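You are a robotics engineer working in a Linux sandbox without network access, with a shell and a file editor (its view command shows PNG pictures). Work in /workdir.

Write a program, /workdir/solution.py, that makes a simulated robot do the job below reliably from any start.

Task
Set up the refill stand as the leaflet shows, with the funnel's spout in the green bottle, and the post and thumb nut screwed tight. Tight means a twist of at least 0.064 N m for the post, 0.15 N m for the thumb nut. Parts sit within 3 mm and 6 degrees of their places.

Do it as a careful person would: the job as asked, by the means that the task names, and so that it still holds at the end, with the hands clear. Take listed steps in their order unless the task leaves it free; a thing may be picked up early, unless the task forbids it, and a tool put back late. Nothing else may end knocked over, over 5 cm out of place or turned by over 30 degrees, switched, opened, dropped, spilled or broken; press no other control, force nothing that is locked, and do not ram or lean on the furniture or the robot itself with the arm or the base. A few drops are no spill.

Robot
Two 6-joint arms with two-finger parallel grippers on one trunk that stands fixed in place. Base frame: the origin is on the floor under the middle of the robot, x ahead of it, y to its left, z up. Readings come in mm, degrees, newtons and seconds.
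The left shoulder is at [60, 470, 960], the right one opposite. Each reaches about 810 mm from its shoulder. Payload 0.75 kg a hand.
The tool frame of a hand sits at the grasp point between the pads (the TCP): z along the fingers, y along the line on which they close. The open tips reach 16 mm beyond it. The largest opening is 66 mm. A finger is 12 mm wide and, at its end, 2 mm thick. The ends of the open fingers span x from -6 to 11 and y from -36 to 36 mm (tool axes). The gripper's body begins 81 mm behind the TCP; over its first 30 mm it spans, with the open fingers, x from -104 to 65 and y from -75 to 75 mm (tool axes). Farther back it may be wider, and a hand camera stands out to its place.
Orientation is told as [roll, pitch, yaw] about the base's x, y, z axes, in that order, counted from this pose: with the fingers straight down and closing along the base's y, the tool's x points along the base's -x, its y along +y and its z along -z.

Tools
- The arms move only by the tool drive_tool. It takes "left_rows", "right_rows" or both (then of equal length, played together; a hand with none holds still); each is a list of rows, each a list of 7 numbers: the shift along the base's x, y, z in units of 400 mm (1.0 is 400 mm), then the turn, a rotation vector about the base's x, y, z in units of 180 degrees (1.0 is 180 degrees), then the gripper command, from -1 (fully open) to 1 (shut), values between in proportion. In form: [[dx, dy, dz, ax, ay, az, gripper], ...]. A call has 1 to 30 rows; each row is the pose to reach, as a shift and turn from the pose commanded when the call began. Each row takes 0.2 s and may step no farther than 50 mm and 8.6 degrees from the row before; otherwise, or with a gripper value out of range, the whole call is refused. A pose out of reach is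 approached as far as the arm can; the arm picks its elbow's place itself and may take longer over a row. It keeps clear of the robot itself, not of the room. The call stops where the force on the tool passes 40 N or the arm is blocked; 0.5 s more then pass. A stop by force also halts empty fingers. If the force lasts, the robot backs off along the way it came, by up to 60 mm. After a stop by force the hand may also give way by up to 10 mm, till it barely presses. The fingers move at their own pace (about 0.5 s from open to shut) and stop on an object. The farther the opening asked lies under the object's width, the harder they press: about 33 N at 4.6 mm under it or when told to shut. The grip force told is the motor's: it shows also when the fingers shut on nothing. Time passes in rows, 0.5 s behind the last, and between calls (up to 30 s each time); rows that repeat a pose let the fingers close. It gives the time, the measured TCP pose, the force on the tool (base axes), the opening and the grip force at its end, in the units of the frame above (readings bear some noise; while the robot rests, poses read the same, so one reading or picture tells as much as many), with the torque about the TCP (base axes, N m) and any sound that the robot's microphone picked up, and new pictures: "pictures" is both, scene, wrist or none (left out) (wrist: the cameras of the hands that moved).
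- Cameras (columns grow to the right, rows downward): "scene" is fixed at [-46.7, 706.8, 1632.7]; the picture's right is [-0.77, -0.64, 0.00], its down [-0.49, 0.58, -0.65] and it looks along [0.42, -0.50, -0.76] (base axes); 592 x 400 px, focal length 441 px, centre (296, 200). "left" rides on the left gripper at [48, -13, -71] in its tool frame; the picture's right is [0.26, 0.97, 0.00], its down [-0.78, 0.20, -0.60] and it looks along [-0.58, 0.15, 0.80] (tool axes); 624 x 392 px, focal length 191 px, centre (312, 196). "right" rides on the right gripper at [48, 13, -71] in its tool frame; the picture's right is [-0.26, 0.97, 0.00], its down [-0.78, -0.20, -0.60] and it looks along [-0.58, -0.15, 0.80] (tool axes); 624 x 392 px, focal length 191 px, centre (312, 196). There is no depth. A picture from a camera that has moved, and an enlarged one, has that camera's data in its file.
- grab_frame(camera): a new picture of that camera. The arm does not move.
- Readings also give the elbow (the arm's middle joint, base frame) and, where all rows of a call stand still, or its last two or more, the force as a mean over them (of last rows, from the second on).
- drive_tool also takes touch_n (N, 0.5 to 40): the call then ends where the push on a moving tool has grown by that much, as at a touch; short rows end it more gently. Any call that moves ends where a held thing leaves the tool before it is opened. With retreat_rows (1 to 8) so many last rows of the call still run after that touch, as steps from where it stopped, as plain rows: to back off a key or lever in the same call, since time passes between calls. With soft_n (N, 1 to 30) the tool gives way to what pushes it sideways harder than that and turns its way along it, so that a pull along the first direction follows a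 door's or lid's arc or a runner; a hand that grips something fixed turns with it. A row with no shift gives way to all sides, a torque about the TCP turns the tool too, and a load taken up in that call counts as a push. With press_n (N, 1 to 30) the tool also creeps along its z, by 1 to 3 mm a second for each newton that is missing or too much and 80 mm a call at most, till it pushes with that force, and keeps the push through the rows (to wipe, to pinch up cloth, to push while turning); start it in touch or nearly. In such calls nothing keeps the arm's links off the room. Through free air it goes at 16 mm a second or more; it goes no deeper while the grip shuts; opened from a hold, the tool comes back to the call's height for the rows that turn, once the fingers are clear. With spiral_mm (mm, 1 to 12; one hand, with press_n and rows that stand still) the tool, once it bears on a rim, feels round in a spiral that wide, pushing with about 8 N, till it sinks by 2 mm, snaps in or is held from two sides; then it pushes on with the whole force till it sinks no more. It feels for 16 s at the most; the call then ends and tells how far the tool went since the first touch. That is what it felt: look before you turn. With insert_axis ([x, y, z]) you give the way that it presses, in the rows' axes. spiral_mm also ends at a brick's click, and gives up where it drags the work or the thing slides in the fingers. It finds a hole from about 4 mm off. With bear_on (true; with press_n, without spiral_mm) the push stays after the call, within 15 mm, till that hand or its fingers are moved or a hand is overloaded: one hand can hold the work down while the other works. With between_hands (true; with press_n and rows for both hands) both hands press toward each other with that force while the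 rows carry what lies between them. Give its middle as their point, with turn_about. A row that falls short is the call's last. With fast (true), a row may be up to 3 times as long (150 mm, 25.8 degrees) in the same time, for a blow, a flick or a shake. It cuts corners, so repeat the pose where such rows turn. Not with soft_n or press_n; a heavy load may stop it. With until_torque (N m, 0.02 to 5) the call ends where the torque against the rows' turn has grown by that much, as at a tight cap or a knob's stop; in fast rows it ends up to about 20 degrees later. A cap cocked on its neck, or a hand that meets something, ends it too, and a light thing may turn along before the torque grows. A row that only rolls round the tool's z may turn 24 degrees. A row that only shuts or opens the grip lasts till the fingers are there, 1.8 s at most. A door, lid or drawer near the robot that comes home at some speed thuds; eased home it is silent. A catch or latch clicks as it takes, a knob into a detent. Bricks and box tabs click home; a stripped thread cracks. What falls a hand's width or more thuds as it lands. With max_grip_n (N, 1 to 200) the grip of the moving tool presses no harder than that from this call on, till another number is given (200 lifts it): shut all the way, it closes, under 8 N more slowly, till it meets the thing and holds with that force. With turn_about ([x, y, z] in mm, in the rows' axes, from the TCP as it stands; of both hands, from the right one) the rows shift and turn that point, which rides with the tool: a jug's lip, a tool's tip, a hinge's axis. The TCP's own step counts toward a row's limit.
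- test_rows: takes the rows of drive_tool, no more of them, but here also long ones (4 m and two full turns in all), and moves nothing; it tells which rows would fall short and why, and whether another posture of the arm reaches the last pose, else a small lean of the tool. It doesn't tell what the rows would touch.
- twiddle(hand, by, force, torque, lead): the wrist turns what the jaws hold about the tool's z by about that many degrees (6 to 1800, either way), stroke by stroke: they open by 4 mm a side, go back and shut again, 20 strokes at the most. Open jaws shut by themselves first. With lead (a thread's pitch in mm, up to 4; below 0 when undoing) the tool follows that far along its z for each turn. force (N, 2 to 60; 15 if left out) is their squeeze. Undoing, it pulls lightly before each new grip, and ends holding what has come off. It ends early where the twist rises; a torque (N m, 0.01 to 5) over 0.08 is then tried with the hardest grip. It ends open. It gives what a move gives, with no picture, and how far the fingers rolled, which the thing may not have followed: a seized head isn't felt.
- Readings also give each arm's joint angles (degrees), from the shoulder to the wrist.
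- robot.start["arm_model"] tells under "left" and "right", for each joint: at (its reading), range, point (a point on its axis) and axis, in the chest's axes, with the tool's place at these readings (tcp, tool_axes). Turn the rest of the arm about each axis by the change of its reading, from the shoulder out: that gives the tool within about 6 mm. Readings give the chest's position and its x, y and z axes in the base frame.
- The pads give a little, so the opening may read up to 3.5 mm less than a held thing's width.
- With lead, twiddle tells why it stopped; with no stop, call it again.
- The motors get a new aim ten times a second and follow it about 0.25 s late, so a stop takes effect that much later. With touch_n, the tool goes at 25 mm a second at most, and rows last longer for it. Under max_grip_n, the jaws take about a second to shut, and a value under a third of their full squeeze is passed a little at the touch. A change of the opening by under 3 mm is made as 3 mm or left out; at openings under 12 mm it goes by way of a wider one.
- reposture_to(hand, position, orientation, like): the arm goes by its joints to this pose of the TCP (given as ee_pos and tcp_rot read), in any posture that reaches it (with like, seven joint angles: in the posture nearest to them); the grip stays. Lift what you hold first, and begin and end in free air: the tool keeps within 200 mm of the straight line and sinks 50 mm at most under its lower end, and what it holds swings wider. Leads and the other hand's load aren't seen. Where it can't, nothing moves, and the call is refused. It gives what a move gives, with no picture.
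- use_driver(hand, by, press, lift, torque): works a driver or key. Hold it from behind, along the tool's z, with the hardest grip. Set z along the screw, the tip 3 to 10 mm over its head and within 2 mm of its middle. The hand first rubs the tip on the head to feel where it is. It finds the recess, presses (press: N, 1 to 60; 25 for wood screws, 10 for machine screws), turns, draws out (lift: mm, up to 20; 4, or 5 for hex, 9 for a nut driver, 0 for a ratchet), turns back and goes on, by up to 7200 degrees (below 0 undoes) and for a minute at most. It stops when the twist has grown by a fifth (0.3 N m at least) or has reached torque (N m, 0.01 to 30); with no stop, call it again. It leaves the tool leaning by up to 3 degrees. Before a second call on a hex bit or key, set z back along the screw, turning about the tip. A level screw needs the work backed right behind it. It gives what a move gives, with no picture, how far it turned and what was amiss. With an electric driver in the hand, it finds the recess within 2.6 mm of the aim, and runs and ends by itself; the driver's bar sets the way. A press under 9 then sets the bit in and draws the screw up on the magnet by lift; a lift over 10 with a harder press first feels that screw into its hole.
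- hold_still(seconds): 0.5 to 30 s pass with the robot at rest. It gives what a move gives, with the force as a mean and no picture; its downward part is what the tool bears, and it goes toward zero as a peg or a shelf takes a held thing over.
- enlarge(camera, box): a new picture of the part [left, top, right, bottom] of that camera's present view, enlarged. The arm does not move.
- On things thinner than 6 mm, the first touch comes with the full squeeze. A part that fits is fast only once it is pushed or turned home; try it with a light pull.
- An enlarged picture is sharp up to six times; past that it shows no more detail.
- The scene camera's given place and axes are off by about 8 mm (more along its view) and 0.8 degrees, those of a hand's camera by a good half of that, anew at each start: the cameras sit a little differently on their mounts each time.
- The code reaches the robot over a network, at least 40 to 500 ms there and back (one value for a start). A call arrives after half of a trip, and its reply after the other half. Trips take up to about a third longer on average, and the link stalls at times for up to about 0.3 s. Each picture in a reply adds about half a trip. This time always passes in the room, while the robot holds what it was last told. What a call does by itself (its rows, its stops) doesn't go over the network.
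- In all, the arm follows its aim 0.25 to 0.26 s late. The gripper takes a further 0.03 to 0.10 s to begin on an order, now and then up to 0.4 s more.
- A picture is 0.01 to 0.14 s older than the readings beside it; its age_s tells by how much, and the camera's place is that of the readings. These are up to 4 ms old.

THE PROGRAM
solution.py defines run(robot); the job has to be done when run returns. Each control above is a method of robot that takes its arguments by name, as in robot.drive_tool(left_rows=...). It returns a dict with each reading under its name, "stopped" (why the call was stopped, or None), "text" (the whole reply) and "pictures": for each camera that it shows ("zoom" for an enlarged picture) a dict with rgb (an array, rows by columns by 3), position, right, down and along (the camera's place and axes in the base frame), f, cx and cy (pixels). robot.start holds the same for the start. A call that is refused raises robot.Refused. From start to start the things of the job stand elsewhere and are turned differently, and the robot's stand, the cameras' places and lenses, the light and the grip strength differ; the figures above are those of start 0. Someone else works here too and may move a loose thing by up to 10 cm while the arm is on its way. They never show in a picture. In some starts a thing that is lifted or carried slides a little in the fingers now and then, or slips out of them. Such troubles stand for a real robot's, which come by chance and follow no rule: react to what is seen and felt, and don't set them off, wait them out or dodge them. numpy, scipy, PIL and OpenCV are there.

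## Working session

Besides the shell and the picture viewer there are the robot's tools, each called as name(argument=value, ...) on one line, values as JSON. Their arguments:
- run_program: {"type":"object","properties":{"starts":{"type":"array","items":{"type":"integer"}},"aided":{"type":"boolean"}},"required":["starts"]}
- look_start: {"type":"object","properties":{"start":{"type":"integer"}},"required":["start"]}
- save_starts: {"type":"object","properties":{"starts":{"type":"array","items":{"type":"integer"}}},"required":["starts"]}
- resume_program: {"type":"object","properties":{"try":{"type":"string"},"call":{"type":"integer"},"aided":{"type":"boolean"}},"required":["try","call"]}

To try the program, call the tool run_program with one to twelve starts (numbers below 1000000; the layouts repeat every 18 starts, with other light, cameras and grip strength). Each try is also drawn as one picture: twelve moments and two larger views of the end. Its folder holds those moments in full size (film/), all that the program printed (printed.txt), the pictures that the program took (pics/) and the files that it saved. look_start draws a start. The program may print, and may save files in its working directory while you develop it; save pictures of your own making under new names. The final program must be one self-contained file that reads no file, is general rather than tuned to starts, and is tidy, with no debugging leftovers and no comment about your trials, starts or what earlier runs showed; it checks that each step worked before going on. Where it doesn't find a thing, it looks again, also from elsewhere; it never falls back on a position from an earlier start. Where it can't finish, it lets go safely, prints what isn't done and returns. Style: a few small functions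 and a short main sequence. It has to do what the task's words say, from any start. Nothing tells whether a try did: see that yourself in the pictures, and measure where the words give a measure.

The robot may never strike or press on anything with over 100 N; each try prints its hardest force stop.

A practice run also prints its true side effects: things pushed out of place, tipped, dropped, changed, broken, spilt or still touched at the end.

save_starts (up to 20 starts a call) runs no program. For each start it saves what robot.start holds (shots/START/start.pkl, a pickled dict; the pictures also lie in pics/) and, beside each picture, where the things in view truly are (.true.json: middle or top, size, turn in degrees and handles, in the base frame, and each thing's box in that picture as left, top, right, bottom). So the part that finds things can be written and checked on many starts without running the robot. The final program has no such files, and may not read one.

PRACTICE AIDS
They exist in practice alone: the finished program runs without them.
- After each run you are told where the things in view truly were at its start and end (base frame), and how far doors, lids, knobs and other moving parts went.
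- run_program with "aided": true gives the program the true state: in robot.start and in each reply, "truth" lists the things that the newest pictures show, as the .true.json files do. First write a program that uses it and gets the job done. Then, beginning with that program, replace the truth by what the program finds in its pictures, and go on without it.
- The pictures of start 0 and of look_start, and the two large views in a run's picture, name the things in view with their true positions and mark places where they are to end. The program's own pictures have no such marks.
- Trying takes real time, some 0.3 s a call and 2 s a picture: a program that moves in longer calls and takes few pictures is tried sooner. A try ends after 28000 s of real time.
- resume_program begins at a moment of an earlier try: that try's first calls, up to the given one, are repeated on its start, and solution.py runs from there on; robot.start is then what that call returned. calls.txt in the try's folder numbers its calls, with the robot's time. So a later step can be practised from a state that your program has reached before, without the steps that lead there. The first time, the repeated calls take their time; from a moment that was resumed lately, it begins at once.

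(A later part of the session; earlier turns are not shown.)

```bash
cd /workdir; cat src/h_job.py
```

```text
# ---------------------------------------------------------------- the job

class Seat(collections.namedtuple('Seat', 'mate local drop')):
    """A place on another thing, and how far a part sinks into it from the first touch."""

    def pose(self, belief):
        return belief[self.mate] @ self.local

    def shifted(self, d):
        return Seat(self.mate, self.local @ pose(d), self.drop - d[2])

    def raised(self, height):
        return self.shifted(height * UP)


SEATS = {name: Seat(mate, pose([x, 0, z]), drop) for name, mate, x, z, drop in [
    ('post', 'foot', STUD, 16, 14), ('sleeve', 'foot', STUD, 16, 166), ('cup', 'foot', RECESS, 10.5, 6),
    ('bottle', 'cup', 0, 4, 20), ('ring arm', 'foot', STUD, 134, 48), ('thumb nut', 'foot', STUD, 164, 18),
    ('funnel', 'ring arm', RECESS - STUD, -39.7, 50), ('strainer', 'funnel', 0, 73.7, 10),
    ('lid', 'strainer', 0, 13.6, 7)]}
HOLDERS = {'post': Seat('post board', pose([-45, 65, BOARD]), 45), 'funnel': Seat('funnel board', pose([55, 60, 14]), 48)}
# For each threaded part: the length of its thread, and in N m the twist that ends a stroke and the least at a slip.
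THREADS = {'post': (4, 0.06, 0.05), 'thumb nut': (7, 0.1, 0.18)}
STEPS = [('survey', 'table'), ('position', 'foot'),
         *((verb, name) for name in SEATS for verb in ('mount', 'screw')[:1 + (name in THREADS)]), ('inspect', 'stand')]
OWN = {'right': ['post board', 'foot', 'post', 'sleeve', 'ring arm', 'thumb nut'],
       'left': ['funnel board', 'leaflet', 'cup', 'bottle', 'strainer', 'funnel', 'lid']}
VIEWS = {'right': [(260, -300, 0, 0), (330, -310, 0, 12), (290, -130, 20, 8), (250, -400, -15, 5), (420, -200, 10, 28)],
         'left': [(260, 200, 0, 0), (330, 210, 0, 12), (290, 70, -20, 8), (250, 300, 15, 5), (420, 130, -10, 28)]}


def parking(side):
    return pose([240, 0.95 * SHOULDER[side][1], 1070], aim(0))


def overview(side):
    return [pose([x, y, 1040], aim(azimuth, tilt)) for x, y, azimuth, tilt in VIEWS[side]]


def alike(name, A, B):
    """Whether two poses of a thing are about the same."""
    return cKDTree(apply(A, SKIN[name])).query(apply(B, SKIN[name]))[0].max() < 8


def first_seat(name):
    """Where a part is set: a threaded one on the start of its thread."""
    return SEATS[name].raised(THREADS.get(name, [0])[0])


class Job:
    def __init__(self, robot):
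        self.belief, self.done = Belief(), set()
        self.arms = {side: Arm(robot, self.belief, side) for side in SIDES}

    def todo(self):
        return [step for step in STEPS if step not in self.done]

    def holder(self):
        return next((arm for arm in self.arms.values() if arm.held), None)

    def away(self):
        """The arms that are not parked."""
        return [arm for arm in self.arms.values() if norm(arm.tool[:3, 3] - parking(arm.side)[:3, 3]) > 60]

    def use(self, side):
        """Gives an arm, with the other one out of its way."""
        for arm in self.away():
            if arm.side != side:
                arm.travel(parking(arm.side))
        return self.arms.get(side)

    # ---- looking

    def views(self, side, poses):
        arm, pics = self.use(side), []
        arm.fingers(66)
        for T in poses:
            arm.travel(T)
            arm.calibrate()
            pics += arm.pictures()
        return pics

    def survey(self, _):
        belief, pics = self.belief, {}
        belief.anchor.clear()
        for side in SIDES:
            pics[side], board = self.views(side, overview(side)), OWN[side][0]
            if not (find(belief, pics[side][:2], board) or find(belief, pics[side], board)):
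                raise Trouble('the %s is not found' % board)
            observe(belief, pics[side][2:], [board])
        if find(belief, pics['right'], 'foot'):
            tie(belief, pics['left'], 'foot')
        for side in SIDES:
            observe(belief, pics[side], list(belief.anchor))
        belief.pin()
        unsure = [name for side in SIDES for name in OWN[side]
                  if name not in belief and find(belief, pics[side], name, self.hints(name)) < SURE - 0.03]
        for name in filter(SEATS.__contains__, unsure):
            with contextlib.suppress(Trouble):
                self.review(name)

    def hints(self, name):
        """The seats in which a part may be sitting."""
        due = name in SEATS and all(('mount', n) in self.done for n in itertools.takewhile(name.__ne__, SEATS))
        seats = HOLDERS.get(name), due and first_seat(name), due and name in THREADS and SEATS[name]
        return [seat.pose(self.belief) for seat in seats if seat and seat.mate in self.belief]

    def captive(self, name):
        """Whether a part is threaded on the stand or has another one on top of it."""
        if name in OWN['right']:
            return ('screw' if name in THREADS else 'mount', name) in self.done
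        return any(seat.mate == name and ('mount', part) in self.done for part, seat in SEATS.items())

    def play(self, name):
        """How far a thing may have strayed, along and about its parent's axes."""
        parent = self.belief.anchor[name][0]
        if parent in SIDES:
            return [5, 1, 5, 2, 9, 2]
        if self.captive(name):
            return [.5, .5, 2, 1, 1, 12]
        return [7, 7, 2, 2, 2, 5] if name in SEATS and (parent or name != 'post') else [7, 7, 0, 0, 0, 5]

    def refind(self, pics, name, surely_gone):
        """Finds a thing anew, and reopens the step that its new place undoes."""
        belief = self.belief
        before, was = belief.state(), [belief[name]] if name in belief else []
        if self.captive(name):
            if name == 'ring arm':
                swung = rank(clues(belief, pics, name), [was[0] @ pose(R=rz(a)) for a in range(0, 360, 4)], 0)[0][1]
                belief.move(name, swung)
            score, state = search(belief, pics, name, self.play(name))
            belief.restore(state if score > SURE else before)
        elif find(belief, pics, name, was + self.hints(name), fallen=True) < SURE and not surely_gone:
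            belief.restore(before)
        elif not (was and name in belief and alike(name, was[0], belief[name])):
            self.done.discard(('mount', name))
            if name == 'foot' and ('screw', 'thumb nut') not in self.done:
                self.done.discard(('position', 'foot'))
        elif ('mount', name) in self.done:
            belief.restore(before)
        elif name == 'thumb nut' and angle(was[0][:3, 2], belief[name][:3, 2]) > 90:
            turn_over(belief, name)

    def review(self, name):
        """Looks round where a thing was, then from afar, and finds anew whatever is not where it was."""
        belief, busy = self.belief, self.holder()
        place = middle(belief, name if name in belief else OWN['right' if name in OWN['right'] else 'left'][0])
        sides = sorted((s for s in SIDES if not self.arms[s].held), key=lambda s: norm(place - SHOULDER[s]))
        for side, poses in [(sides[0], plan_views(belief, sides[0], place))] + [(s, overview(s)) for s in sides]:
            pics = self.views(side, poses)
            belief.age(side)
            for n in filter(belief.__contains__, (*BOARDS, 'foot')):
                belief.loosen(n, [1.5, 1.5, 0, 0, 0, 1])
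            for group in ('foot', *BOARDS), reversed(SEATS):
                scores = observe(belief, pics, [n for n in belief.anchor if n != 'leaflet'])
                note('review', name, scores)
                for n in group:
                    score = likeness(belief, scores, n, n != name)
                    if score < (SURE + 0.06 if n == name else LIKE) and n != (busy and busy.held):
                        self.refind(pics, n, n == name and score < LIKE and n not in BOARDS)
            if name in belief and 'foot' in belief:
                return
        raise Trouble('the %s is not found' % name, name)

    def inspect(self, _):
        self.review('lid')
        self.check_ring()
        if len(self.todo()) > 1:
            raise Trouble('the %s is out of its seat' % self.todo()[0][1])

    def see(self, arm, name, place=None):
        """Looks, and insists that the thing and the foot are about where they are believed to be."""
        belief = self.belief
        if arm.held:
            belief.loosen(arm.held, [1, .3, 1, .5, 2, .5])
        size = 8 + norm(np.ptp(SKIN[name], axis=0)) / 2.4
        scores = arm.look((middle(belief, name), size) if place is None else (place, 45))
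        for n in {name: 0, 'foot': 0} if place is not None else [name]:
            score = likeness(belief, scores, n, n == 'foot')
            if score < SURE:
                again, state = search(belief, arm.pics, n, self.play(n))
                note('again', n, again)
                if again > max(SURE if score > LIKE else 0.55, score + 0.06):
                    belief.restore(state)
                elif score < LIKE and not (n == arm.held and arm.holds()):
                    raise Trouble('the %s is not where it was' % n, n)
        if arm.held == 'post':
            follow_slide(belief, arm.pics)
        if place is None and proves_flipped(belief, arm.pics, name):
            raise Trouble('the %s is the other way up' % name, name)

    def offset(self, name, seat):
        """A part's pose in the frame of a seat."""
        return inv(seat.pose(self.belief)) @ self.belief[name]

    def sits(self, name, seat):
        T = self.offset(name, seat)
        note('sits', name, T[:3, 3], angle(T[:3, 2], UP), bearing(T[:, 0]))
        beside, above, lean = (5, 4.5, 10) if name in OWN['right'] else (3, 3, 5)
        swung = name == 'ring arm' and abs(self.ring_miss()) > 35
        return norm(T[:2, 3]) < beside and -25 < T[2, 3] < above and angle(T[:3, 2], UP) < lean and not swung

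    # ---- the foot

    def push(self, push, length):
        """Pushes the foot with the shut fingers or drags it by its stud; false if it does not get far."""
        belief, (place, direction), plan = self.belief, PUSHES[push], plan_push(self.belief, push, length)
        if not plan:
            note('no plan', push)
            return False
        arm, free_way = self.use(plan.side), STANDOFF * (not plan.width)
        arm.fingers(plan.width)
        arm.travel(shift(belief['foot'] @ plan.grasp, 45 * UP))
        for height in (20, 0):
            self.see(arm, 'foot')
            arm.reach(shift(belief['foot'] @ plan.grasp, height * UP), 1.5)
        if plan.width and not 4 < arm.squeeze(HARD) < 12:
            raise Trouble('the stud is not gripped', 'foot')
        foot = belief['foot']
        way = arm.shove(foot @ plan.grasp, foot[:3, :3] @ direction, free_way + length) @ foot[:3, :3] - free_way * direction
        arm.fingers(plan.width)
        arm.line(shift(arm.tool, 55 * UP), mm=15)
        if way @ direction > 0:
            belief.move('foot', foot @ pushed(place, way / norm(way), norm(way)))
        note('pushed', push, length, way @ direction, belief['foot'][:3, 3], bearing(belief['foot'][:, 0]), way)
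        belief.loosen('foot', [6, 6, .1, .1, .1, 5])
        self.see(arm, 'foot')
        note('   seen', belief['foot'][:3, 3], bearing(belief['foot'][:, 0]))
        return way @ direction > 0.4 * length

    def position(self, _):
        """Frees the foot of parts that touch it, and brings it to where both hands can work on it."""
        belief, barred = self.belief, []
        for name in loose_parts(belief):
            if foot_gaps(belief['foot'], shadow(belief, [name])).min() < 8:
                self.set_aside(name)
        for _ in range(30):
            series = push_series(belief, barred)
            if not series:
                break
            if not self.push(*series[0]):
                barred.append(marks(belief['foot'])[series[0][0]])
        note('awkward', awkwardness(belief['foot']))

    # ---- moving parts

    def approach(self, arm, name, grasp, width, extra=()):
        """Brings the open fingers round a thing from clear of it, looking and lining up twice on the way."""
        clear = np.clip(26 - apply(inv(grasp), SKIN[name])[:, 2].min(), 50, 75)
        arm.fingers(opening(width))
        arm.travel(backed(self.belief[name] @ grasp, clear), extra)
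        for start, end in (clear, 22), (22, 0):
            self.see(arm, name)
            goal = self.belief[name] @ grasp
            note('aside by', name, start, (inv(goal) @ arm.tool)[:3, 3])
            if norm((inv(goal) @ arm.tool)[:2, 3]) > 6:
                arm.must(arm.line(backed(goal, start)))
            arm.reach(backed(goal, end), 1.2)

    def grasp(self, arm, name, plan):
        self.approach(arm, name, plan.grasp, plan.width)
        T, arm.width = self.belief[name], plan.width
        arm.squeeze(HARD if name in OWN['right'] else GENTLE)
        if not arm.holds():
            raise Trouble('the %s is not gripped' % name, name)
        off = (inv(arm.tool) @ T @ plan.grasp)[1, 3]
        self.belief.put(name, shift(T, -off * arm.tool[:3, 1]), [2, 1, 1.5, 2, 3, 2], arm.side)
        arm.held, arm.source = name, arm.tool

    def lift(self, arm):
        arm.must(arm.line(shift(arm.tool, rise(self.belief, arm.held, self.belief[arm.held]) * UP), mm=9))

    def pick(self, name, plan):
        """Gives the arm of the plan with the part in its hand, lifted clear or taken over from the other hand."""
        note('plan', name, plan[:2], angle(plan.grasp[:3, 2], -UP), plan.width, plan.giver and 'relay')
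        if plan.giver:
            giver, arm = self.pick(name, plan.giver), self.arms[plan.side]
            giver.travel(plan.meeting)
            self.see(giver, name)
            self.grasp(arm, name, plan)
            giver.let_go()
            giver.travel(parking(giver.side), [apply(self.belief[name], SKIN[name])])
        else:
            arm = self.use(plan.side)
            self.grasp(arm, name, plan)
            self.lift(arm)
        self.see(arm, name)
        note('in hand', (inv(arm.tool) @ self.belief[name])[:3, 3], (inv(arm.tool) @ self.belief[name])[:3, 2], arm.gap)
        if Scene(self.belief, name).thing(name, self.belief[name]) < 5:  # it has slid down in the fingers
            note('LIFT AGAIN')
            self.lift(arm)
        return arm

    def over(self, arm, seat, height):
        """The tool's pose that has the held part upright at this height over a seat."""
        T = self.offset(arm.held, seat)
        R = np.eye(3) if arm.held == 'ring arm' else swing(T[:3, 2], UP) @ T[:3, :3]
        return seat.pose(self.belief) @ pose(height * UP, R) @ inv(self.belief[arm.held]) @ arm.tool

    def lower(self, arm, seat):
        """Lowers the held part till it bears; where it catches, the push grows a little and leans toward the axis."""
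        at, catches, against = self.offset(arm.held, seat)[:3, 3], 0, np.zeros(3)
        axes = seat.pose(self.belief)[:3, :3]
        home, lowest = shift(arm.tool, -axes @ at), at[2]
        while catches < 4 and lowest > -12:
            goal = against + max(lowest - 7 - 1.5 * catches, min(lowest, 0) - 5) * UP
            arm.must(arm.line(shift(home, axes @ goal), mm=4, free=False))
            at, push = self.offset(arm.held, seat)[:3, 3], arm.reply[arm.side + '_force'][2]
            catches, lowest = (catches + 1) * (lowest - at[2] < 1.5), min(lowest, at[2])
            against = np.clip(against - at * [1, 1, 0], -4, 4) * (catches > 0)
            note('down', at, arm.reply[arm.side + '_force'], catches)
            if push > (7 if at[2] > seat.drop - 2.5 else 16) or at[2] < 2 and (catches or push > 6):
                return

    def insert(self, arm, seat):
        """Lines the held part up over a seat and lowers it; where it stops short, lifts it and aims a little aside."""
        belief, name, tool, aside = self.belief, arm.held, plan_place(arm, seat), np.zeros(3)

        def look():
            self.see(arm, name, apply(seat.pose(belief), seat.drop * UP))
            return self.offset(name, seat)[:3, 3]

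        if tool is None:
            raise Trouble('the %s cannot be set down as it is held' % name)
        arm.travel(seat.raised(seat.drop + 22).pose(belief) @ tool)
        at = look()
        for attempt in range(8):
            free, goal = at[2] > seat.drop - 7, seat.shifted(aside)
            arm.must(arm.line(self.over(arm, goal, (seat.drop if free else at[2]) + 7), mm=6, free=free))
            look()
            if free:
                arm.hover((inv(arm.tool) @ belief[name])[:3, 3], apply(goal.pose(belief), (seat.drop + 2.5) * UP))
            note('lined up', int(free) * 1., self.offset(name, seat)[:3, 3], angle(self.offset(name, seat)[:3, 2], UP), aside)
            self.lower(arm, goal)
            belief.loosen(name, np.ones(6))
            belief.loosen('foot', [.7, .7, 0, 0, 0, .5])
            at = look()
            note('seen', self.offset(name, seat)[:3, 3], angle(self.offset(name, seat)[:3, 2], UP))
            if norm(at[:2]) > 20:
                raise Trouble('the %s has turned in the fingers' % name)
            if at[2] < max(2.5, min(15, seat.drop) * (0.6 if attempt else 0.33)):
                return
            missed = at[2] > seat.drop - 7 and norm(at[:2]) > 1.2
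            aside = np.clip(aside - at * [.7, .7, 0], -2.5, 2.5) if missed else (1.1 + attempt / 9) * rz(137 * attempt)[:, 0]
        raise Trouble('the %s does not go in' % name)

    def release(self, arm, parent=None):
        name, T = arm.held, self.belief[arm.held]
        self.belief.put(name, T, [1.5, 1.5, 2, 1.5, 1.5, 2], parent)
        arm.ease()
        arm.let_go()
        self.see(arm, name)

    def spots(self, name, near):
        """Free seats for a part on the table and the boards; first those with room round them and near that thing."""
        belief, out = self.belief, [HOLDERS[name]] if name in HOLDERS else []
        places = grid((max(240, shadow(belief, BOARDS)[:, 0].min()), 480), (-350, 350), 15)
        radius = np.ptp(SKIN[name][:, 0]) / 2
        centred = pose([radius - SKIN[name][:, 0].max(), 0, 0])
        rim = places[:, None] + [rz(a)[:, 0] * (radius + 10) for a in range(0, 360, 30)]
        places[:, 2] = floor_at(belief, places)
        tubes = [seat.pose(belief)[:3, 3] for seat in HOLDERS.values()]
        others = np.vstack([shadow(belief, [n for n in belief.anchor if n not in (name, *BOARDS)]), *tubes])
        room = cKDTree(others[:, :2]).query(places[:, :2])[0] - radius
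        score = np.minimum(room, 70) - norm(places - belief[near][:3, 3], axis=1) / 12
        score[(np.ptp(floor_at(belief, rim), axis=1) > 0) | (room < 15)] = -np.inf
        yaws = (0, 90, 180, 270) if name == 'ring arm' else [0]
        while len(out) < 4 + 2 * len(yaws) and score.max() > -np.inf and name not in HOLDERS:
            place = places[score.argmax()]
            out += [Seat('post board', inv(belief['post board']) @ pose(place, rz(yaw)) @ centred, 3) for yaw in yaws]
            score[norm(places - place, axis=1) < 60] = -np.inf
        return out

    def set_aside(self, name, planners=(plan_move, plan_relay), then=None):
        """Stands a part upright on a free spot, from which it can be brought to the seat then; false if it can't."""
        belief = self.belief
        for planner, spot in ((p, spot) for p in planners for spot in self.spots(name, name if p is plan_move else 'foot')):
            plan = planner(belief, name, belief[name], spot)
            note('aside', spot.pose(belief)[:3, 3], plan and plan[:2])
            if plan and (then is None or plan_move(belief, name, spot.pose(belief), then)):
                arm = self.pick(name, plan)
                self.insert(arm, spot)
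                self.release(arm)
                return True
        return False

    def fetch(self, name, seat):
        """Gives an arm that holds the part so that it can go into the seat."""
        belief = self.belief
        for planner in plan_move, plan_relay:
            plan = planner(belief, name, belief[name], seat)
            if not plan and self.set_aside(name, [planner], seat):
                plan = plan_move(belief, name, belief[name], seat)
            if plan:
                return self.pick(name, plan)
        self.done.discard(('position', 'foot'))
        raise Trouble('no hand can bring the %s to its place' % name, name)

    def set_in(self, name, seat):
        arm = self.holder() or self.fetch(name, seat)
        self.insert(self.use(arm.side), seat)
        self.release(arm, 'foot')
        if not self.sits(name, seat):
            raise Trouble('the %s does not sit right' % name, name)

    def mount(self, name):
        belief, seat = self.belief, first_seat(name)
        if self.holder() or not self.sits(name, seat):
            self.set_in(name, seat)
            if name == 'thumb nut' and self.offset(name, seat)[2, 3] < -4.5:
                self.turn_nut_over()
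        belief.put(name, belief[name], [.5, .5, .5, .5, .5, 1], 'foot')
        if name == 'funnel':
            self.check_ring()

    def turn_nut_over(self):
        """The nut's thread takes only one way up, and its two faces look alike."""
        turn_over(self.belief, 'thumb nut')
        self.set_in('thumb nut', first_seat('thumb nut'))

    # ---- screwing

    def ring_miss(self):
        """The angle by which the ring arm points past the recess."""
        return bearing(self.offset('ring arm', SEATS['ring arm'])[:, 0])

    def check_ring(self, limit=2.5):
        if abs(self.ring_miss()) > limit:
            self.done.discard(('screw', 'thumb nut'))
            raise Trouble('the ring is not over the bottle')

    def centre_ring(self, helper):
        """Has the hand that holds the ring swing it over the recess."""
        belief, length = self.belief, RECESS - STUD
        for _ in range(15):
            belief.loosen('ring arm', [0, 0, .1, .5, .5, 1.5])
            self.see(helper, 'ring arm', apply(belief['ring arm'], [length, 0, -20]))
            T, before, miss = belief['ring arm'], helper.tool[:3, 3], self.ring_miss()
            note('ring miss', miss)
            if abs(miss) > 0.6:
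                step = rz(-np.clip(miss, -8, 8))[:, 0] - [1, 0, 0]
                helper.settle(np.zeros(3), before + T[:3, :3] @ step * length, 0.6, 3)
                belief.move('ring arm', T @ pose(R=rz(np.degrees((helper.tool[:3, 3] - before) @ T[:3, 1] / length))))
            if abs(miss) < 4:
                return

    def regrip(self, arm, name, roll, left, helper=None):
        """Opens, turns the wrist back, and grips again right on the axis, with left mm of thread to go."""
        belief, seat, (height, arm.width) = self.belief, SEATS[name], TWIST_GRIPS[name]
        arm.fingers(arm.width + 14)
        arm.must(arm.roll(roll))
        belief.loosen('foot', [2, 2, .05, .05, .05, 1.5])
        belief.put(name, seat.raised(left).pose(belief), [.3, .3, 1.2 if helper else 0.4, .5, .5, 1], 'foot')
        if helper:
            self.centre_ring(helper)
        self.see(arm, 'foot', apply(seat.pose(belief), height * UP))
        miss = arm.settle(8 * UP, apply(seat.pose(belief), (height + 1.5 + left / 2) * UP), 0.6, 4)
        note('regrip', miss, self.offset(name, seat)[:3, 3])
        if miss > 5 or abs(arm.squeeze(HARD) - arm.width + 1) > 2.5:
            raise Trouble('the %s is not gripped' % name, name)

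    def wind(self, arm, name, left, helper):
        """Turns a part down the last mm of its thread, stroke by stroke; the thin post has to feel tight twice.

        Gives whether it is tight, and whether the last stroke ran free."""
        belief, seat, (length, twist, enough) = self.belief, SEATS[name], THREADS[name]
        home, felt = seat.pose(belief)[:3, 3], False
        for _ in range(length + 7):
            self.regrip(arm, name, -150, left, helper)
            creep = (seat.pose(belief)[:3, 3] - home) * [1, 1, 0]
            free = arm.roll(150, -1.8 * UP - creep * min(0.6, 4 / (norm(creep) + 1e-6)), until_torque=twist)
            note('stroke', free, arm.q[5], creep, arm.reply['right_moment'], arm.droop)
            if not arm.holds():
                raise Trouble('the fingers slid off the %s' % name, name)
            left = max(0, left - (arm.q[5] + 150) / 290)
            if not free or left == 0 and not helper:
                self.regrip(arm, name, -30, left, helper)
                felt, before = arm.tighten(enough), felt or helper
                if felt and before:
                    return True, False
        return False, free

    def screw(self, name):
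        belief, seat, length, width = self.belief, SEATS[name], THREADS[name][0], TWIST_GRIPS[name][1]
        for part in 'lid', 'strainer', 'funnel':
            if part in belief.family('foot') and self.sits(part, SEATS[part]):
                self.done.discard(('mount', part))
                self.set_aside(part)
        arm, helper = self.use('right'), self.arms['left'] if name != 'post' else None
        left = np.clip(self.offset(name, seat)[2, 3], 0, length) if helper else length
        belief.put(name, seat.raised(left).pose(belief), [.3, .3, 1, .5, .5, 1], 'foot')
        self.approach(arm, name, plan_twist(belief, arm.side, name), width)
        if helper:
            self.approach(helper, 'ring arm', plan_steady(belief, helper.side), 46, [apply(belief['post'], SWEEP)])
            if abs(helper.squeeze(8) - 45) > 4:
                raise Trouble('the ring is not gripped', 'ring arm')
            if left < 3 and abs(self.ring_miss()) > 0.9:
                self.regrip(arm, name, 100, left)
                arm.roll(-100, 0.7 * UP)
        tight, spins = self.wind(arm, name, left, helper)
        arm.fingers(opening(width))
        belief.loosen('foot', [2, 2, .05, .05, .05, 1.5])
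        belief.put(name, seat.pose(belief), [.3, .3, .3, .3, .3, 1], 'foot')
        if helper:
            helper.let_go(66)
            belief.loosen('ring arm', [0, 0, .1, .5, .5, 1.5])
            self.see(helper, 'ring arm')
            helper.travel(parking(helper.side), [apply(belief['post'], SWEEP)])
            note('ring miss', self.ring_miss())
        arm.line(backed(arm.tool, 50), mm=12)
        self.see(arm, 'foot')
        if not tight:
            if helper and spins:
                self.turn_nut_over()
            raise Trouble('the %s is not tight' % name)
        if helper:
            self.check_ring(1.3)

    # ---- coping

    def free_hands(self):
        """Draws the hands back and lifts what they hold clear; gives the name of a part that has left the fingers."""
        belief, dropped = self.belief, None
        for arm in self.arms.values():
            arm.pause()
            if arm.held and not arm.holds() and arm.squeeze(GENTLE) < 3:
                dropped, T = arm.held, belief[arm.held]
                belief.put(dropped, pose([T[0, 3], T[1, 3], TABLE + BOARD]), [2, 2, 2, 2, 2, 2])
                arm.held = None
        for arm in self.away():
            if not arm.held:
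                arm.let_go(min(66, max(arm.gap + 16, opening(arm.width))))
        if self.holder() and self.holder().tool[2, 3] < 1050:
            self.lift(self.holder())
        return dropped

    def unload(self):
        """Sets a held part down on a free spot, or else back where it was taken."""
        arm = self.holder() and self.use(self.holder().side)
        if arm:
            spot = next((spot for spot in self.spots(arm.held, arm.held) if plan_place(arm, spot) is not None), None)
            if spot:
                self.insert(arm, spot)
            else:
                arm.travel(shift(arm.source, 65 * UP))
                arm.line(arm.source, mm=8, free=False)
            self.release(arm)

    def recover(self, lost, failures):
        """Gets the hands out of a trouble and looks again at the thing that it was about."""
        lost, arm = self.free_hands() or lost, self.holder()
        if arm and (failures > 1 or lost != arm.held):
            self.unload()
        if lost in SHAPES and not self.holder():
            self.review(lost)

    def work(self):
        """Takes the steps in their order. After a trouble it looks again and goes on with the first step not done."""
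        failures, lost = collections.Counter(), None
        while self.todo() and failures[self.todo()[0]] < 14:
            verb, name = step = self.todo()[0]
            try:
                if lost:
                    self.recover(lost, failures[step])
                    lost = None
                else:
                    note('STEP', *step)
                    getattr(self, verb)(name)
                    self.done.add(step)
            except Exception as trouble:
                print('Trying again: %s.' % trouble)
                note('TROUBLE', trouble, getattr(trouble, 'about', None) if isinstance(trouble, Trouble) else __import__('traceback').format_exc())
                lost = getattr(trouble, 'about', None) or lost or name
                failures[step] += 1

    def finish(self):
        """Empties and parks the hands."""
        for _ in range(3):
                if self.todo():
                    self.free_hands()
                    self.unload()
                return self.use(None)


def run(robot):
    job = Job(robot)
    job.work()
    job.finish()
    print('Not done: %s.' % ', '.join('%s the %s' % step for step in job.todo()) if job.todo() else 'The stand is set up.')
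```

```bash
cd /workdir; cat src/g_plan.py
```

```text
# ---------------------------------------------------------------- planning grasps and ways

# For each part: the heights at which it may be held, each with its width there.
GRIPS = {'post': [(108, 12), (85, 12), (131, 12), (50, 12)], 'sleeve': [(106, 22), (85, 22), (40, 22)],
         'cup': [(18, 58), (6, 58)], 'bottle': [(68, 38), (52, 38), (22, 38)],
         'ring arm': [(21, 28), (25, 28), (9, 28)], 'thumb nut': [(10.5, 28), (-1, 28)],
         'funnel': [(78, 58), (41, 29.6)], 'strainer': [(19, 58), (4, 52)], 'lid': [(22.5, 18), (2, 46.6)]}
BAR = 50, 11.3  # how far along its bar, and how thick, the ring arm is held when it lies on its side
TWIST_GRIPS = {'post': (131, 12), 'thumb nut': (10.5, 28)}
LEANS = 0, 10, -10, 20, -20, 30, -30, 45, -45, 60, -60, 75, -75, 90, -90
AZIMUTHS = range(0, 360, 15)
HULLS = [ConvexHull(h).equations for h in FINGER + PALM]
BEYOND = np.vstack([grid((-156, 180), (156, 300), 12) + z * UP for z in (20, 50, 80)])
PLATFORM = grid((108, 188), (-700, 700), 20) + 842 * UP
SWEEP = surface([lathe((25, 150), (42, 184), (62, 196), (66, 230), (82, 244), (117, 259), (117, 312), (55, 315),
                       (55, 400))], 12)


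def hand_hulls(gap):
    return [(hull + [0, gap / 2, 0]) * [1, side, 1] for hull in FINGER for side in (-1, 1)] + PALM


def hand_skin(T, gap):
    """Points all over a hand."""
    return apply(T, np.vstack([np.linspace(a, b, int(norm(b - a) / 14) + 2)
                               for hull in hand_hulls(gap) for a, b in itertools.combinations(hull, 2)]))


def hand_room(T, gap, points):
    """How clear a hand is of these points; its body is given a wider berth than its fingers."""
    p, room = apply(inv(T), points), 99
    p = p[(p[:, 2] < 45) & (np.abs(p[:, 1]) < 105) & (p[:, 0] < 95) & (p[:, 0] > -180)]
    p[:, 1] = np.abs(p[:, 1])
    for k, planes in enumerate(HULLS):
        offset, berth = (gap / 2, 0) if k < len(FINGER) else (0, 4)
        outside = planes[:, :3] @ p.T + (planes[:, 3] - planes[:, 1] * offset)[:, None]
        room = min(room, outside.max(0).min(initial=99) - berth)
    return room


class Scene:
    """What a hand has to keep clear of, as points; the things named are left out."""

    def __init__(self, belief, *without, extra=()):
        self.world = {n: T for n, T in belief.world().items() if n not in without}
        skins = [apply(T, SKIN[n]) for n, T in self.world.items()]
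        points = np.vstack([apply(self.world['post board'], BEYOND), PLATFORM, *skins, *extra])
        self.points = points[points[:, 2] > TABLE + BOARD + 2]
        self.tree = cKDTree(self.points)
        self.boards = [(inv(self.world[b]), SHAPES[b][0][1][1, :2]) for b in BOARDS]

    def above_floor(self, points):
        over = sum((np.abs(apply(T, points)[:, :2]) < half + 4).all(1) for T, half in self.boards)
        return (points[:, 2] - TABLE - BOARD * over).min()

    def hand(self, T, gap):
        hulls = [apply(T, hull) for hull in hand_hulls(gap)]
        clear = min(self.above_floor(np.vstack(hulls[:4])) + 2, self.above_floor(np.vstack(hulls[4:])) - 6)
        return clear if clear < 0 else min(clear, hand_room(T, gap, self.points))

    def thing(self, name, T):
        points = apply(T, SKIN[name][::2])
        return min(self.tree.query(points, distance_upper_bound=40)[0].min() - 2, self.above_floor(points))


def opening(width):
    return min(66, width + 22)


def hold(height, width, azimuth, tilt):
    """The tool's pose in the frame of a part that it holds at this height; a thin part is held by the very tips."""
    R = aim(azimuth, tilt)
    return pose(height * UP - R @ [2.5, 0, max(8, 19 - width / 2)], R)


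def backed(T, distance):
    return shift(T, -distance * T[:3, 2])


def strain(belief, side, poses):
    """How awkward these poses are for an arm; infinite if one is out of its reach."""
    room = min(leeway(belief.motors_for(side, T)) for T in poses)
    return np.inf if room < 0 else max(0, 14 - room) ** 2 / 30


def stance(belief, sides, scene, tool, lift, gap, grace=0):
    """For each arm, what it costs to come to this pose with the fingers open and to rise from it by lift."""
    if tool[2, 2] > 0.2:
        return np.full(len(sides), np.inf)
    poses = [tool, backed(tool, 50), shift(tool, lift * UP), backed(tool, 20)]
    reach, clear = np.array([strain(belief, side, poses[:3]) for side in sides]), 99
    for T in poses if reach.min() < np.inf else []:
        clear = min(clear, scene.hand(T, gap) + grace)
        if clear < 1.5:
            return reach + np.inf
    return reach + 30 / clear


def rise(belief, name, T):
    """How far a part is lifted from a pose to get it clear."""
    scene = Scene(belief, name)
    return 15 + next((h for h in range(15, 200, 10) if scene.thing(name, shift(T, h * UP)) > 6), 15)


Plan = collections.namedtuple('Plan', 'cost side grasp width giver meeting', defaults=[None] * 5)


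def grasp_costs(belief, name, T, grips, leans, lift=None):
    """For each lean and grip: its own cost, its width, its grasps all round, and what each costs each arm at T."""
    skin = apply(T, SKIN[name])
    scene, lift = Scene(belief, name, extra=[skin]), lift or rise(belief, name, T)
    for tilt, (k, (height, width)) in itertools.product(leans, enumerate(grips)):
        frame, azimuths = (pose(width / 2 * UP, ry(90)), (90, 270)) if (height, width) == BAR else (np.eye(4), AZIMUTHS)
        grasps = [frame @ hold(height, width, azimuth, tilt) for azimuth in azimuths]
        costs = np.array([stance(belief, SIDES, scene, T @ G, lift, opening(width)) for G in grasps])
        if apply(T @ frame, height * UP)[2] < skin[:, 2].min() + 5:  # the fingers would also shut on what it rests on
            costs[:] = np.inf
        yield abs(tilt) / 12 + 2 * k + 2 * (tilt < 0) + 12 * (tilt > 60), width, grasps, costs


def seat_costs(belief, name, seat):
    """The same in a seat, into which a round part goes at any turn."""
    for own, width, grasps, costs in grasp_costs(belief, name, seat.pose(belief), GRIPS[name][:-1], LEANS, seat.drop + 15):
        yield own, width, grasps, costs if name == 'ring arm' else np.tile(costs.min(0), (len(costs), 1))


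def plan_move(belief, name, start, seat):
    """The easiest way for one hand to take a part from start and lower it into a seat; or None."""
    best, picks = Plan(np.inf), grasp_costs(belief, name, start, GRIPS[name][:-1], LEANS)
    for (own, width, grasps, place), pick in zip(seat_costs(belief, name, seat), picks):
        cost = own + pick[3] + place
        a, s = np.unravel_index(cost.argmin(), cost.shape)
        best = min(best, Plan(cost.min(), SIDES[s], grasps[a], width), key=lambda plan: plan.cost)
        if own > best.cost + 14:
            break
    return best if best.side else None


def plan_meeting(belief, name, giver, taker):
    """What it costs the hands to meet in the air on a part with these grasps, and the giver's pose there."""
    scene, best, across = Scene(belief, name), (np.inf, None), -np.sign(SHOULDER[giver.side][1])
    for place, azimuth, tilt, roll in itertools.product([(310, 0, 1020), (350, 0, 1130)], (60, 90, 120), (30, 60, 90),
                                                        range(0, 360, 30)):
        give = pose(place, aim(across * azimuth, tilt) @ rz(roll))
        take = give @ inv(giver.grasp) @ taker.grasp
        if (give[1, 2] - take[1, 2]) * across > 1:
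            cost = sum(strain(belief, p.side, [T, backed(T, 55)]) for p, T in ((giver, give), (taker, take)))
            if cost < best[0] and min(scene.hand(T, 66) for T in (give, take)) > 15:
                best = cost, give
    return best


def plan_relay(belief, name, start, seat):
    """A way for one hand to take a part from start and pass it to the other, which lowers it into a seat; or None."""
    def plans(options, k):
        return [Plan(own * k + costs[a, s], SIDES[s], grasps[a], width)
                for own, width, grasps, costs in options for a, s in zip(*np.nonzero(costs < np.inf))]

    grips = GRIPS[name] + [BAR] * (name == 'ring arm')
    givers = plans(grasp_costs(belief, name, start, grips, range(-165, 181, 15)), 0)
    takers, pairs = plans(seat_costs(belief, name, seat), 1), []
    for giver in sorted(givers, key=lambda p: p.cost - 8 * p.grasp[2, 2])[:40:2]:
        skin = np.vstack([hand_skin(giver.grasp, gap) for gap in (giver.width, opening(giver.width))])
        for taker in takers:
            facing = giver.grasp[:3, 2] @ taker.grasp[:3, 2]
            if taker.side != giver.side and facing < 0.1:
                pairs.append((giver.cost + taker.cost + 8 * facing, giver, taker, skin))
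    found = []
    for cost, giver, taker, skin in sorted(pairs, key=lambda pair: pair[0]):
        if len(found) < 12 and all(hand_room(backed(taker.grasp, back), gap, skin) > 7
                                   for back, gap in ((0, taker.width), (0, opening(taker.width)), (25, 66))):
            extra, meeting = plan_meeting(belief, name, giver, taker)
            found.append(taker._replace(cost=cost + extra, giver=giver, meeting=meeting))
    return min((plan for plan in found if plan.cost < np.inf), key=lambda plan: plan.cost, default=None)


def plan_place(arm, seat):
    """The easiest pose of the tool, in the seat's frame, that has the held part in the seat; or None."""
    belief, name = arm.belief, arm.held
    goal, grasp = seat.pose(belief), inv(belief[name]) @ arm.tool
    scene = Scene(belief, name, extra=[apply(goal, SKIN[name])])
    options = [pose(R=rz(a)) @ grasp for a in ([0] if name == 'ring arm' else range(0, 360, 5))]
    costs = [stance(belief, [arm.side], scene, goal @ G, seat.drop + 15, opening(arm.gap), 3)[0] for G in options]
    note('place', min(costs))
    return options[int(np.argmin(costs))] if min(costs) < np.inf else None


def plan_steady(belief, side):
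    """The easiest pose, in the ring arm's frame, for holding the ring while the other hand turns the thumb nut."""
    scene = Scene(belief, extra=[apply(belief['post'], SWEEP)])
    options = [shift(hold(5, 46, a, tilt), [RECESS - STUD, 0, 0]) for a in AZIMUTHS for tilt in (-45, -55, -65, 75, 90)]
    costs = [stance(belief, [side], scene, belief['ring arm'] @ G, 0, 66)[0] + 3 * abs(G[0, 1]) for G in options]
    note('steady', min(costs))
    if min(costs) == np.inf:
        raise Trouble('the ring cannot be held')
    return options[int(np.argmin(costs))]


def plan_twist(belief, side, name):
    """The pose, in a threaded part's frame, in which the last joint is on its axis and in the middle of its range."""
    options = [pose((TWIST_GRIPS[name][0] + 8.5) * UP, aim(a)) for a in AZIMUTHS]
    return min(options, key=lambda G: abs(belief.motors_for(side, belief[name] @ G)[5]))


def plan_views(belief, side, place):
    """Poses from which a hand's camera sees a place from up to three sides."""
    scene, poses = Scene(belief), []
    for azimuth in bearing(place - SHOULDER[side]) + np.array([-40, 0, 40]):
        for distance, tilt in itertools.product((260, 330, 400), (-15, -35, 5)):
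            R = aim(azimuth, tilt)
            T = pose(place - R @ (distance * ry(-47)[:, 2] + belief.mount[side][:3, 3]), R)
            if strain(belief, side, [T]) < 3 and scene.hand(T, 66) > 25 and T[2, 3] > TABLE + 150:
                poses.append(T)
                break
    return poses


def joint_steps(a, b):
    n = int(np.abs((b - a) / [4, 4, 4, 7, 7, 8]).max()) + 1
    return [a + (b - a) * (i + 1) / n for i in range(n)]


def plan_way(arm, T, extra=()):
    """Motor angles that take the hand, and what it holds, well clear of everything to T."""
    belief, side = arm.belief, arm.side
    other = hand_skin(belief[OTHER[side]], 50)
    scene, goal = Scene(belief, arm.held, extra=[other, *extra]), belief.motors_for(side, T)
    errors, carried = belief.x[belief.slot[side]], arm.held and inv(arm.tool) @ belief[arm.held]

    def clear(q):
        tool = true_tool(side, q, errors)[0]
        return min(scene.hand(tool, arm.gap), scene.thing(arm.held, tool @ carried) if arm.held else 99)

    def raised(T, height, inward):
        toward = (SHOULDER[side] - T[:3, 3]) * [1, 1, 0]
        return belief.motors_for(side, shift(T, height * UP + inward * toward / norm(toward)))

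    wanted, best = min(22, clear(arm.q) - 1, clear(goal) - 1), (-np.inf, None)
    halfway = true_tool(side, (arm.q + goal) / 2, errors)[0]
    top = max(arm.tool[2, 3], T[2, 3])
    routes = [[]]
    for height, inward in itertools.product((0, 35, 70, 110, 160, 220), (0, 50, 120)):
        ends = [raised(P, top + height - P[2, 3], inward) for P in (arm.tool, halfway, T)]
        routes += [ends[:1], ends[1:2], ends[2:], ends[::2], ends]
    for via in routes:
        if all(leeway(q) > -3 for q in via):
            stops = [arm.q, *via, goal]
            path, least = [q for a, b in zip(stops, stops[1:]) for q in joint_steps(a, b)], np.inf
            for q in path:
                least = min(least, clear(q))
                if least <= best[0]:
                    break
            best = max(best, (least, path), key=lambda b: b[0])
            if least >= wanted:
                break
    if best[0] < min(wanted, 4):
        raise Trouble('no clear way for the %s hand' % side)
    return best[1]
```

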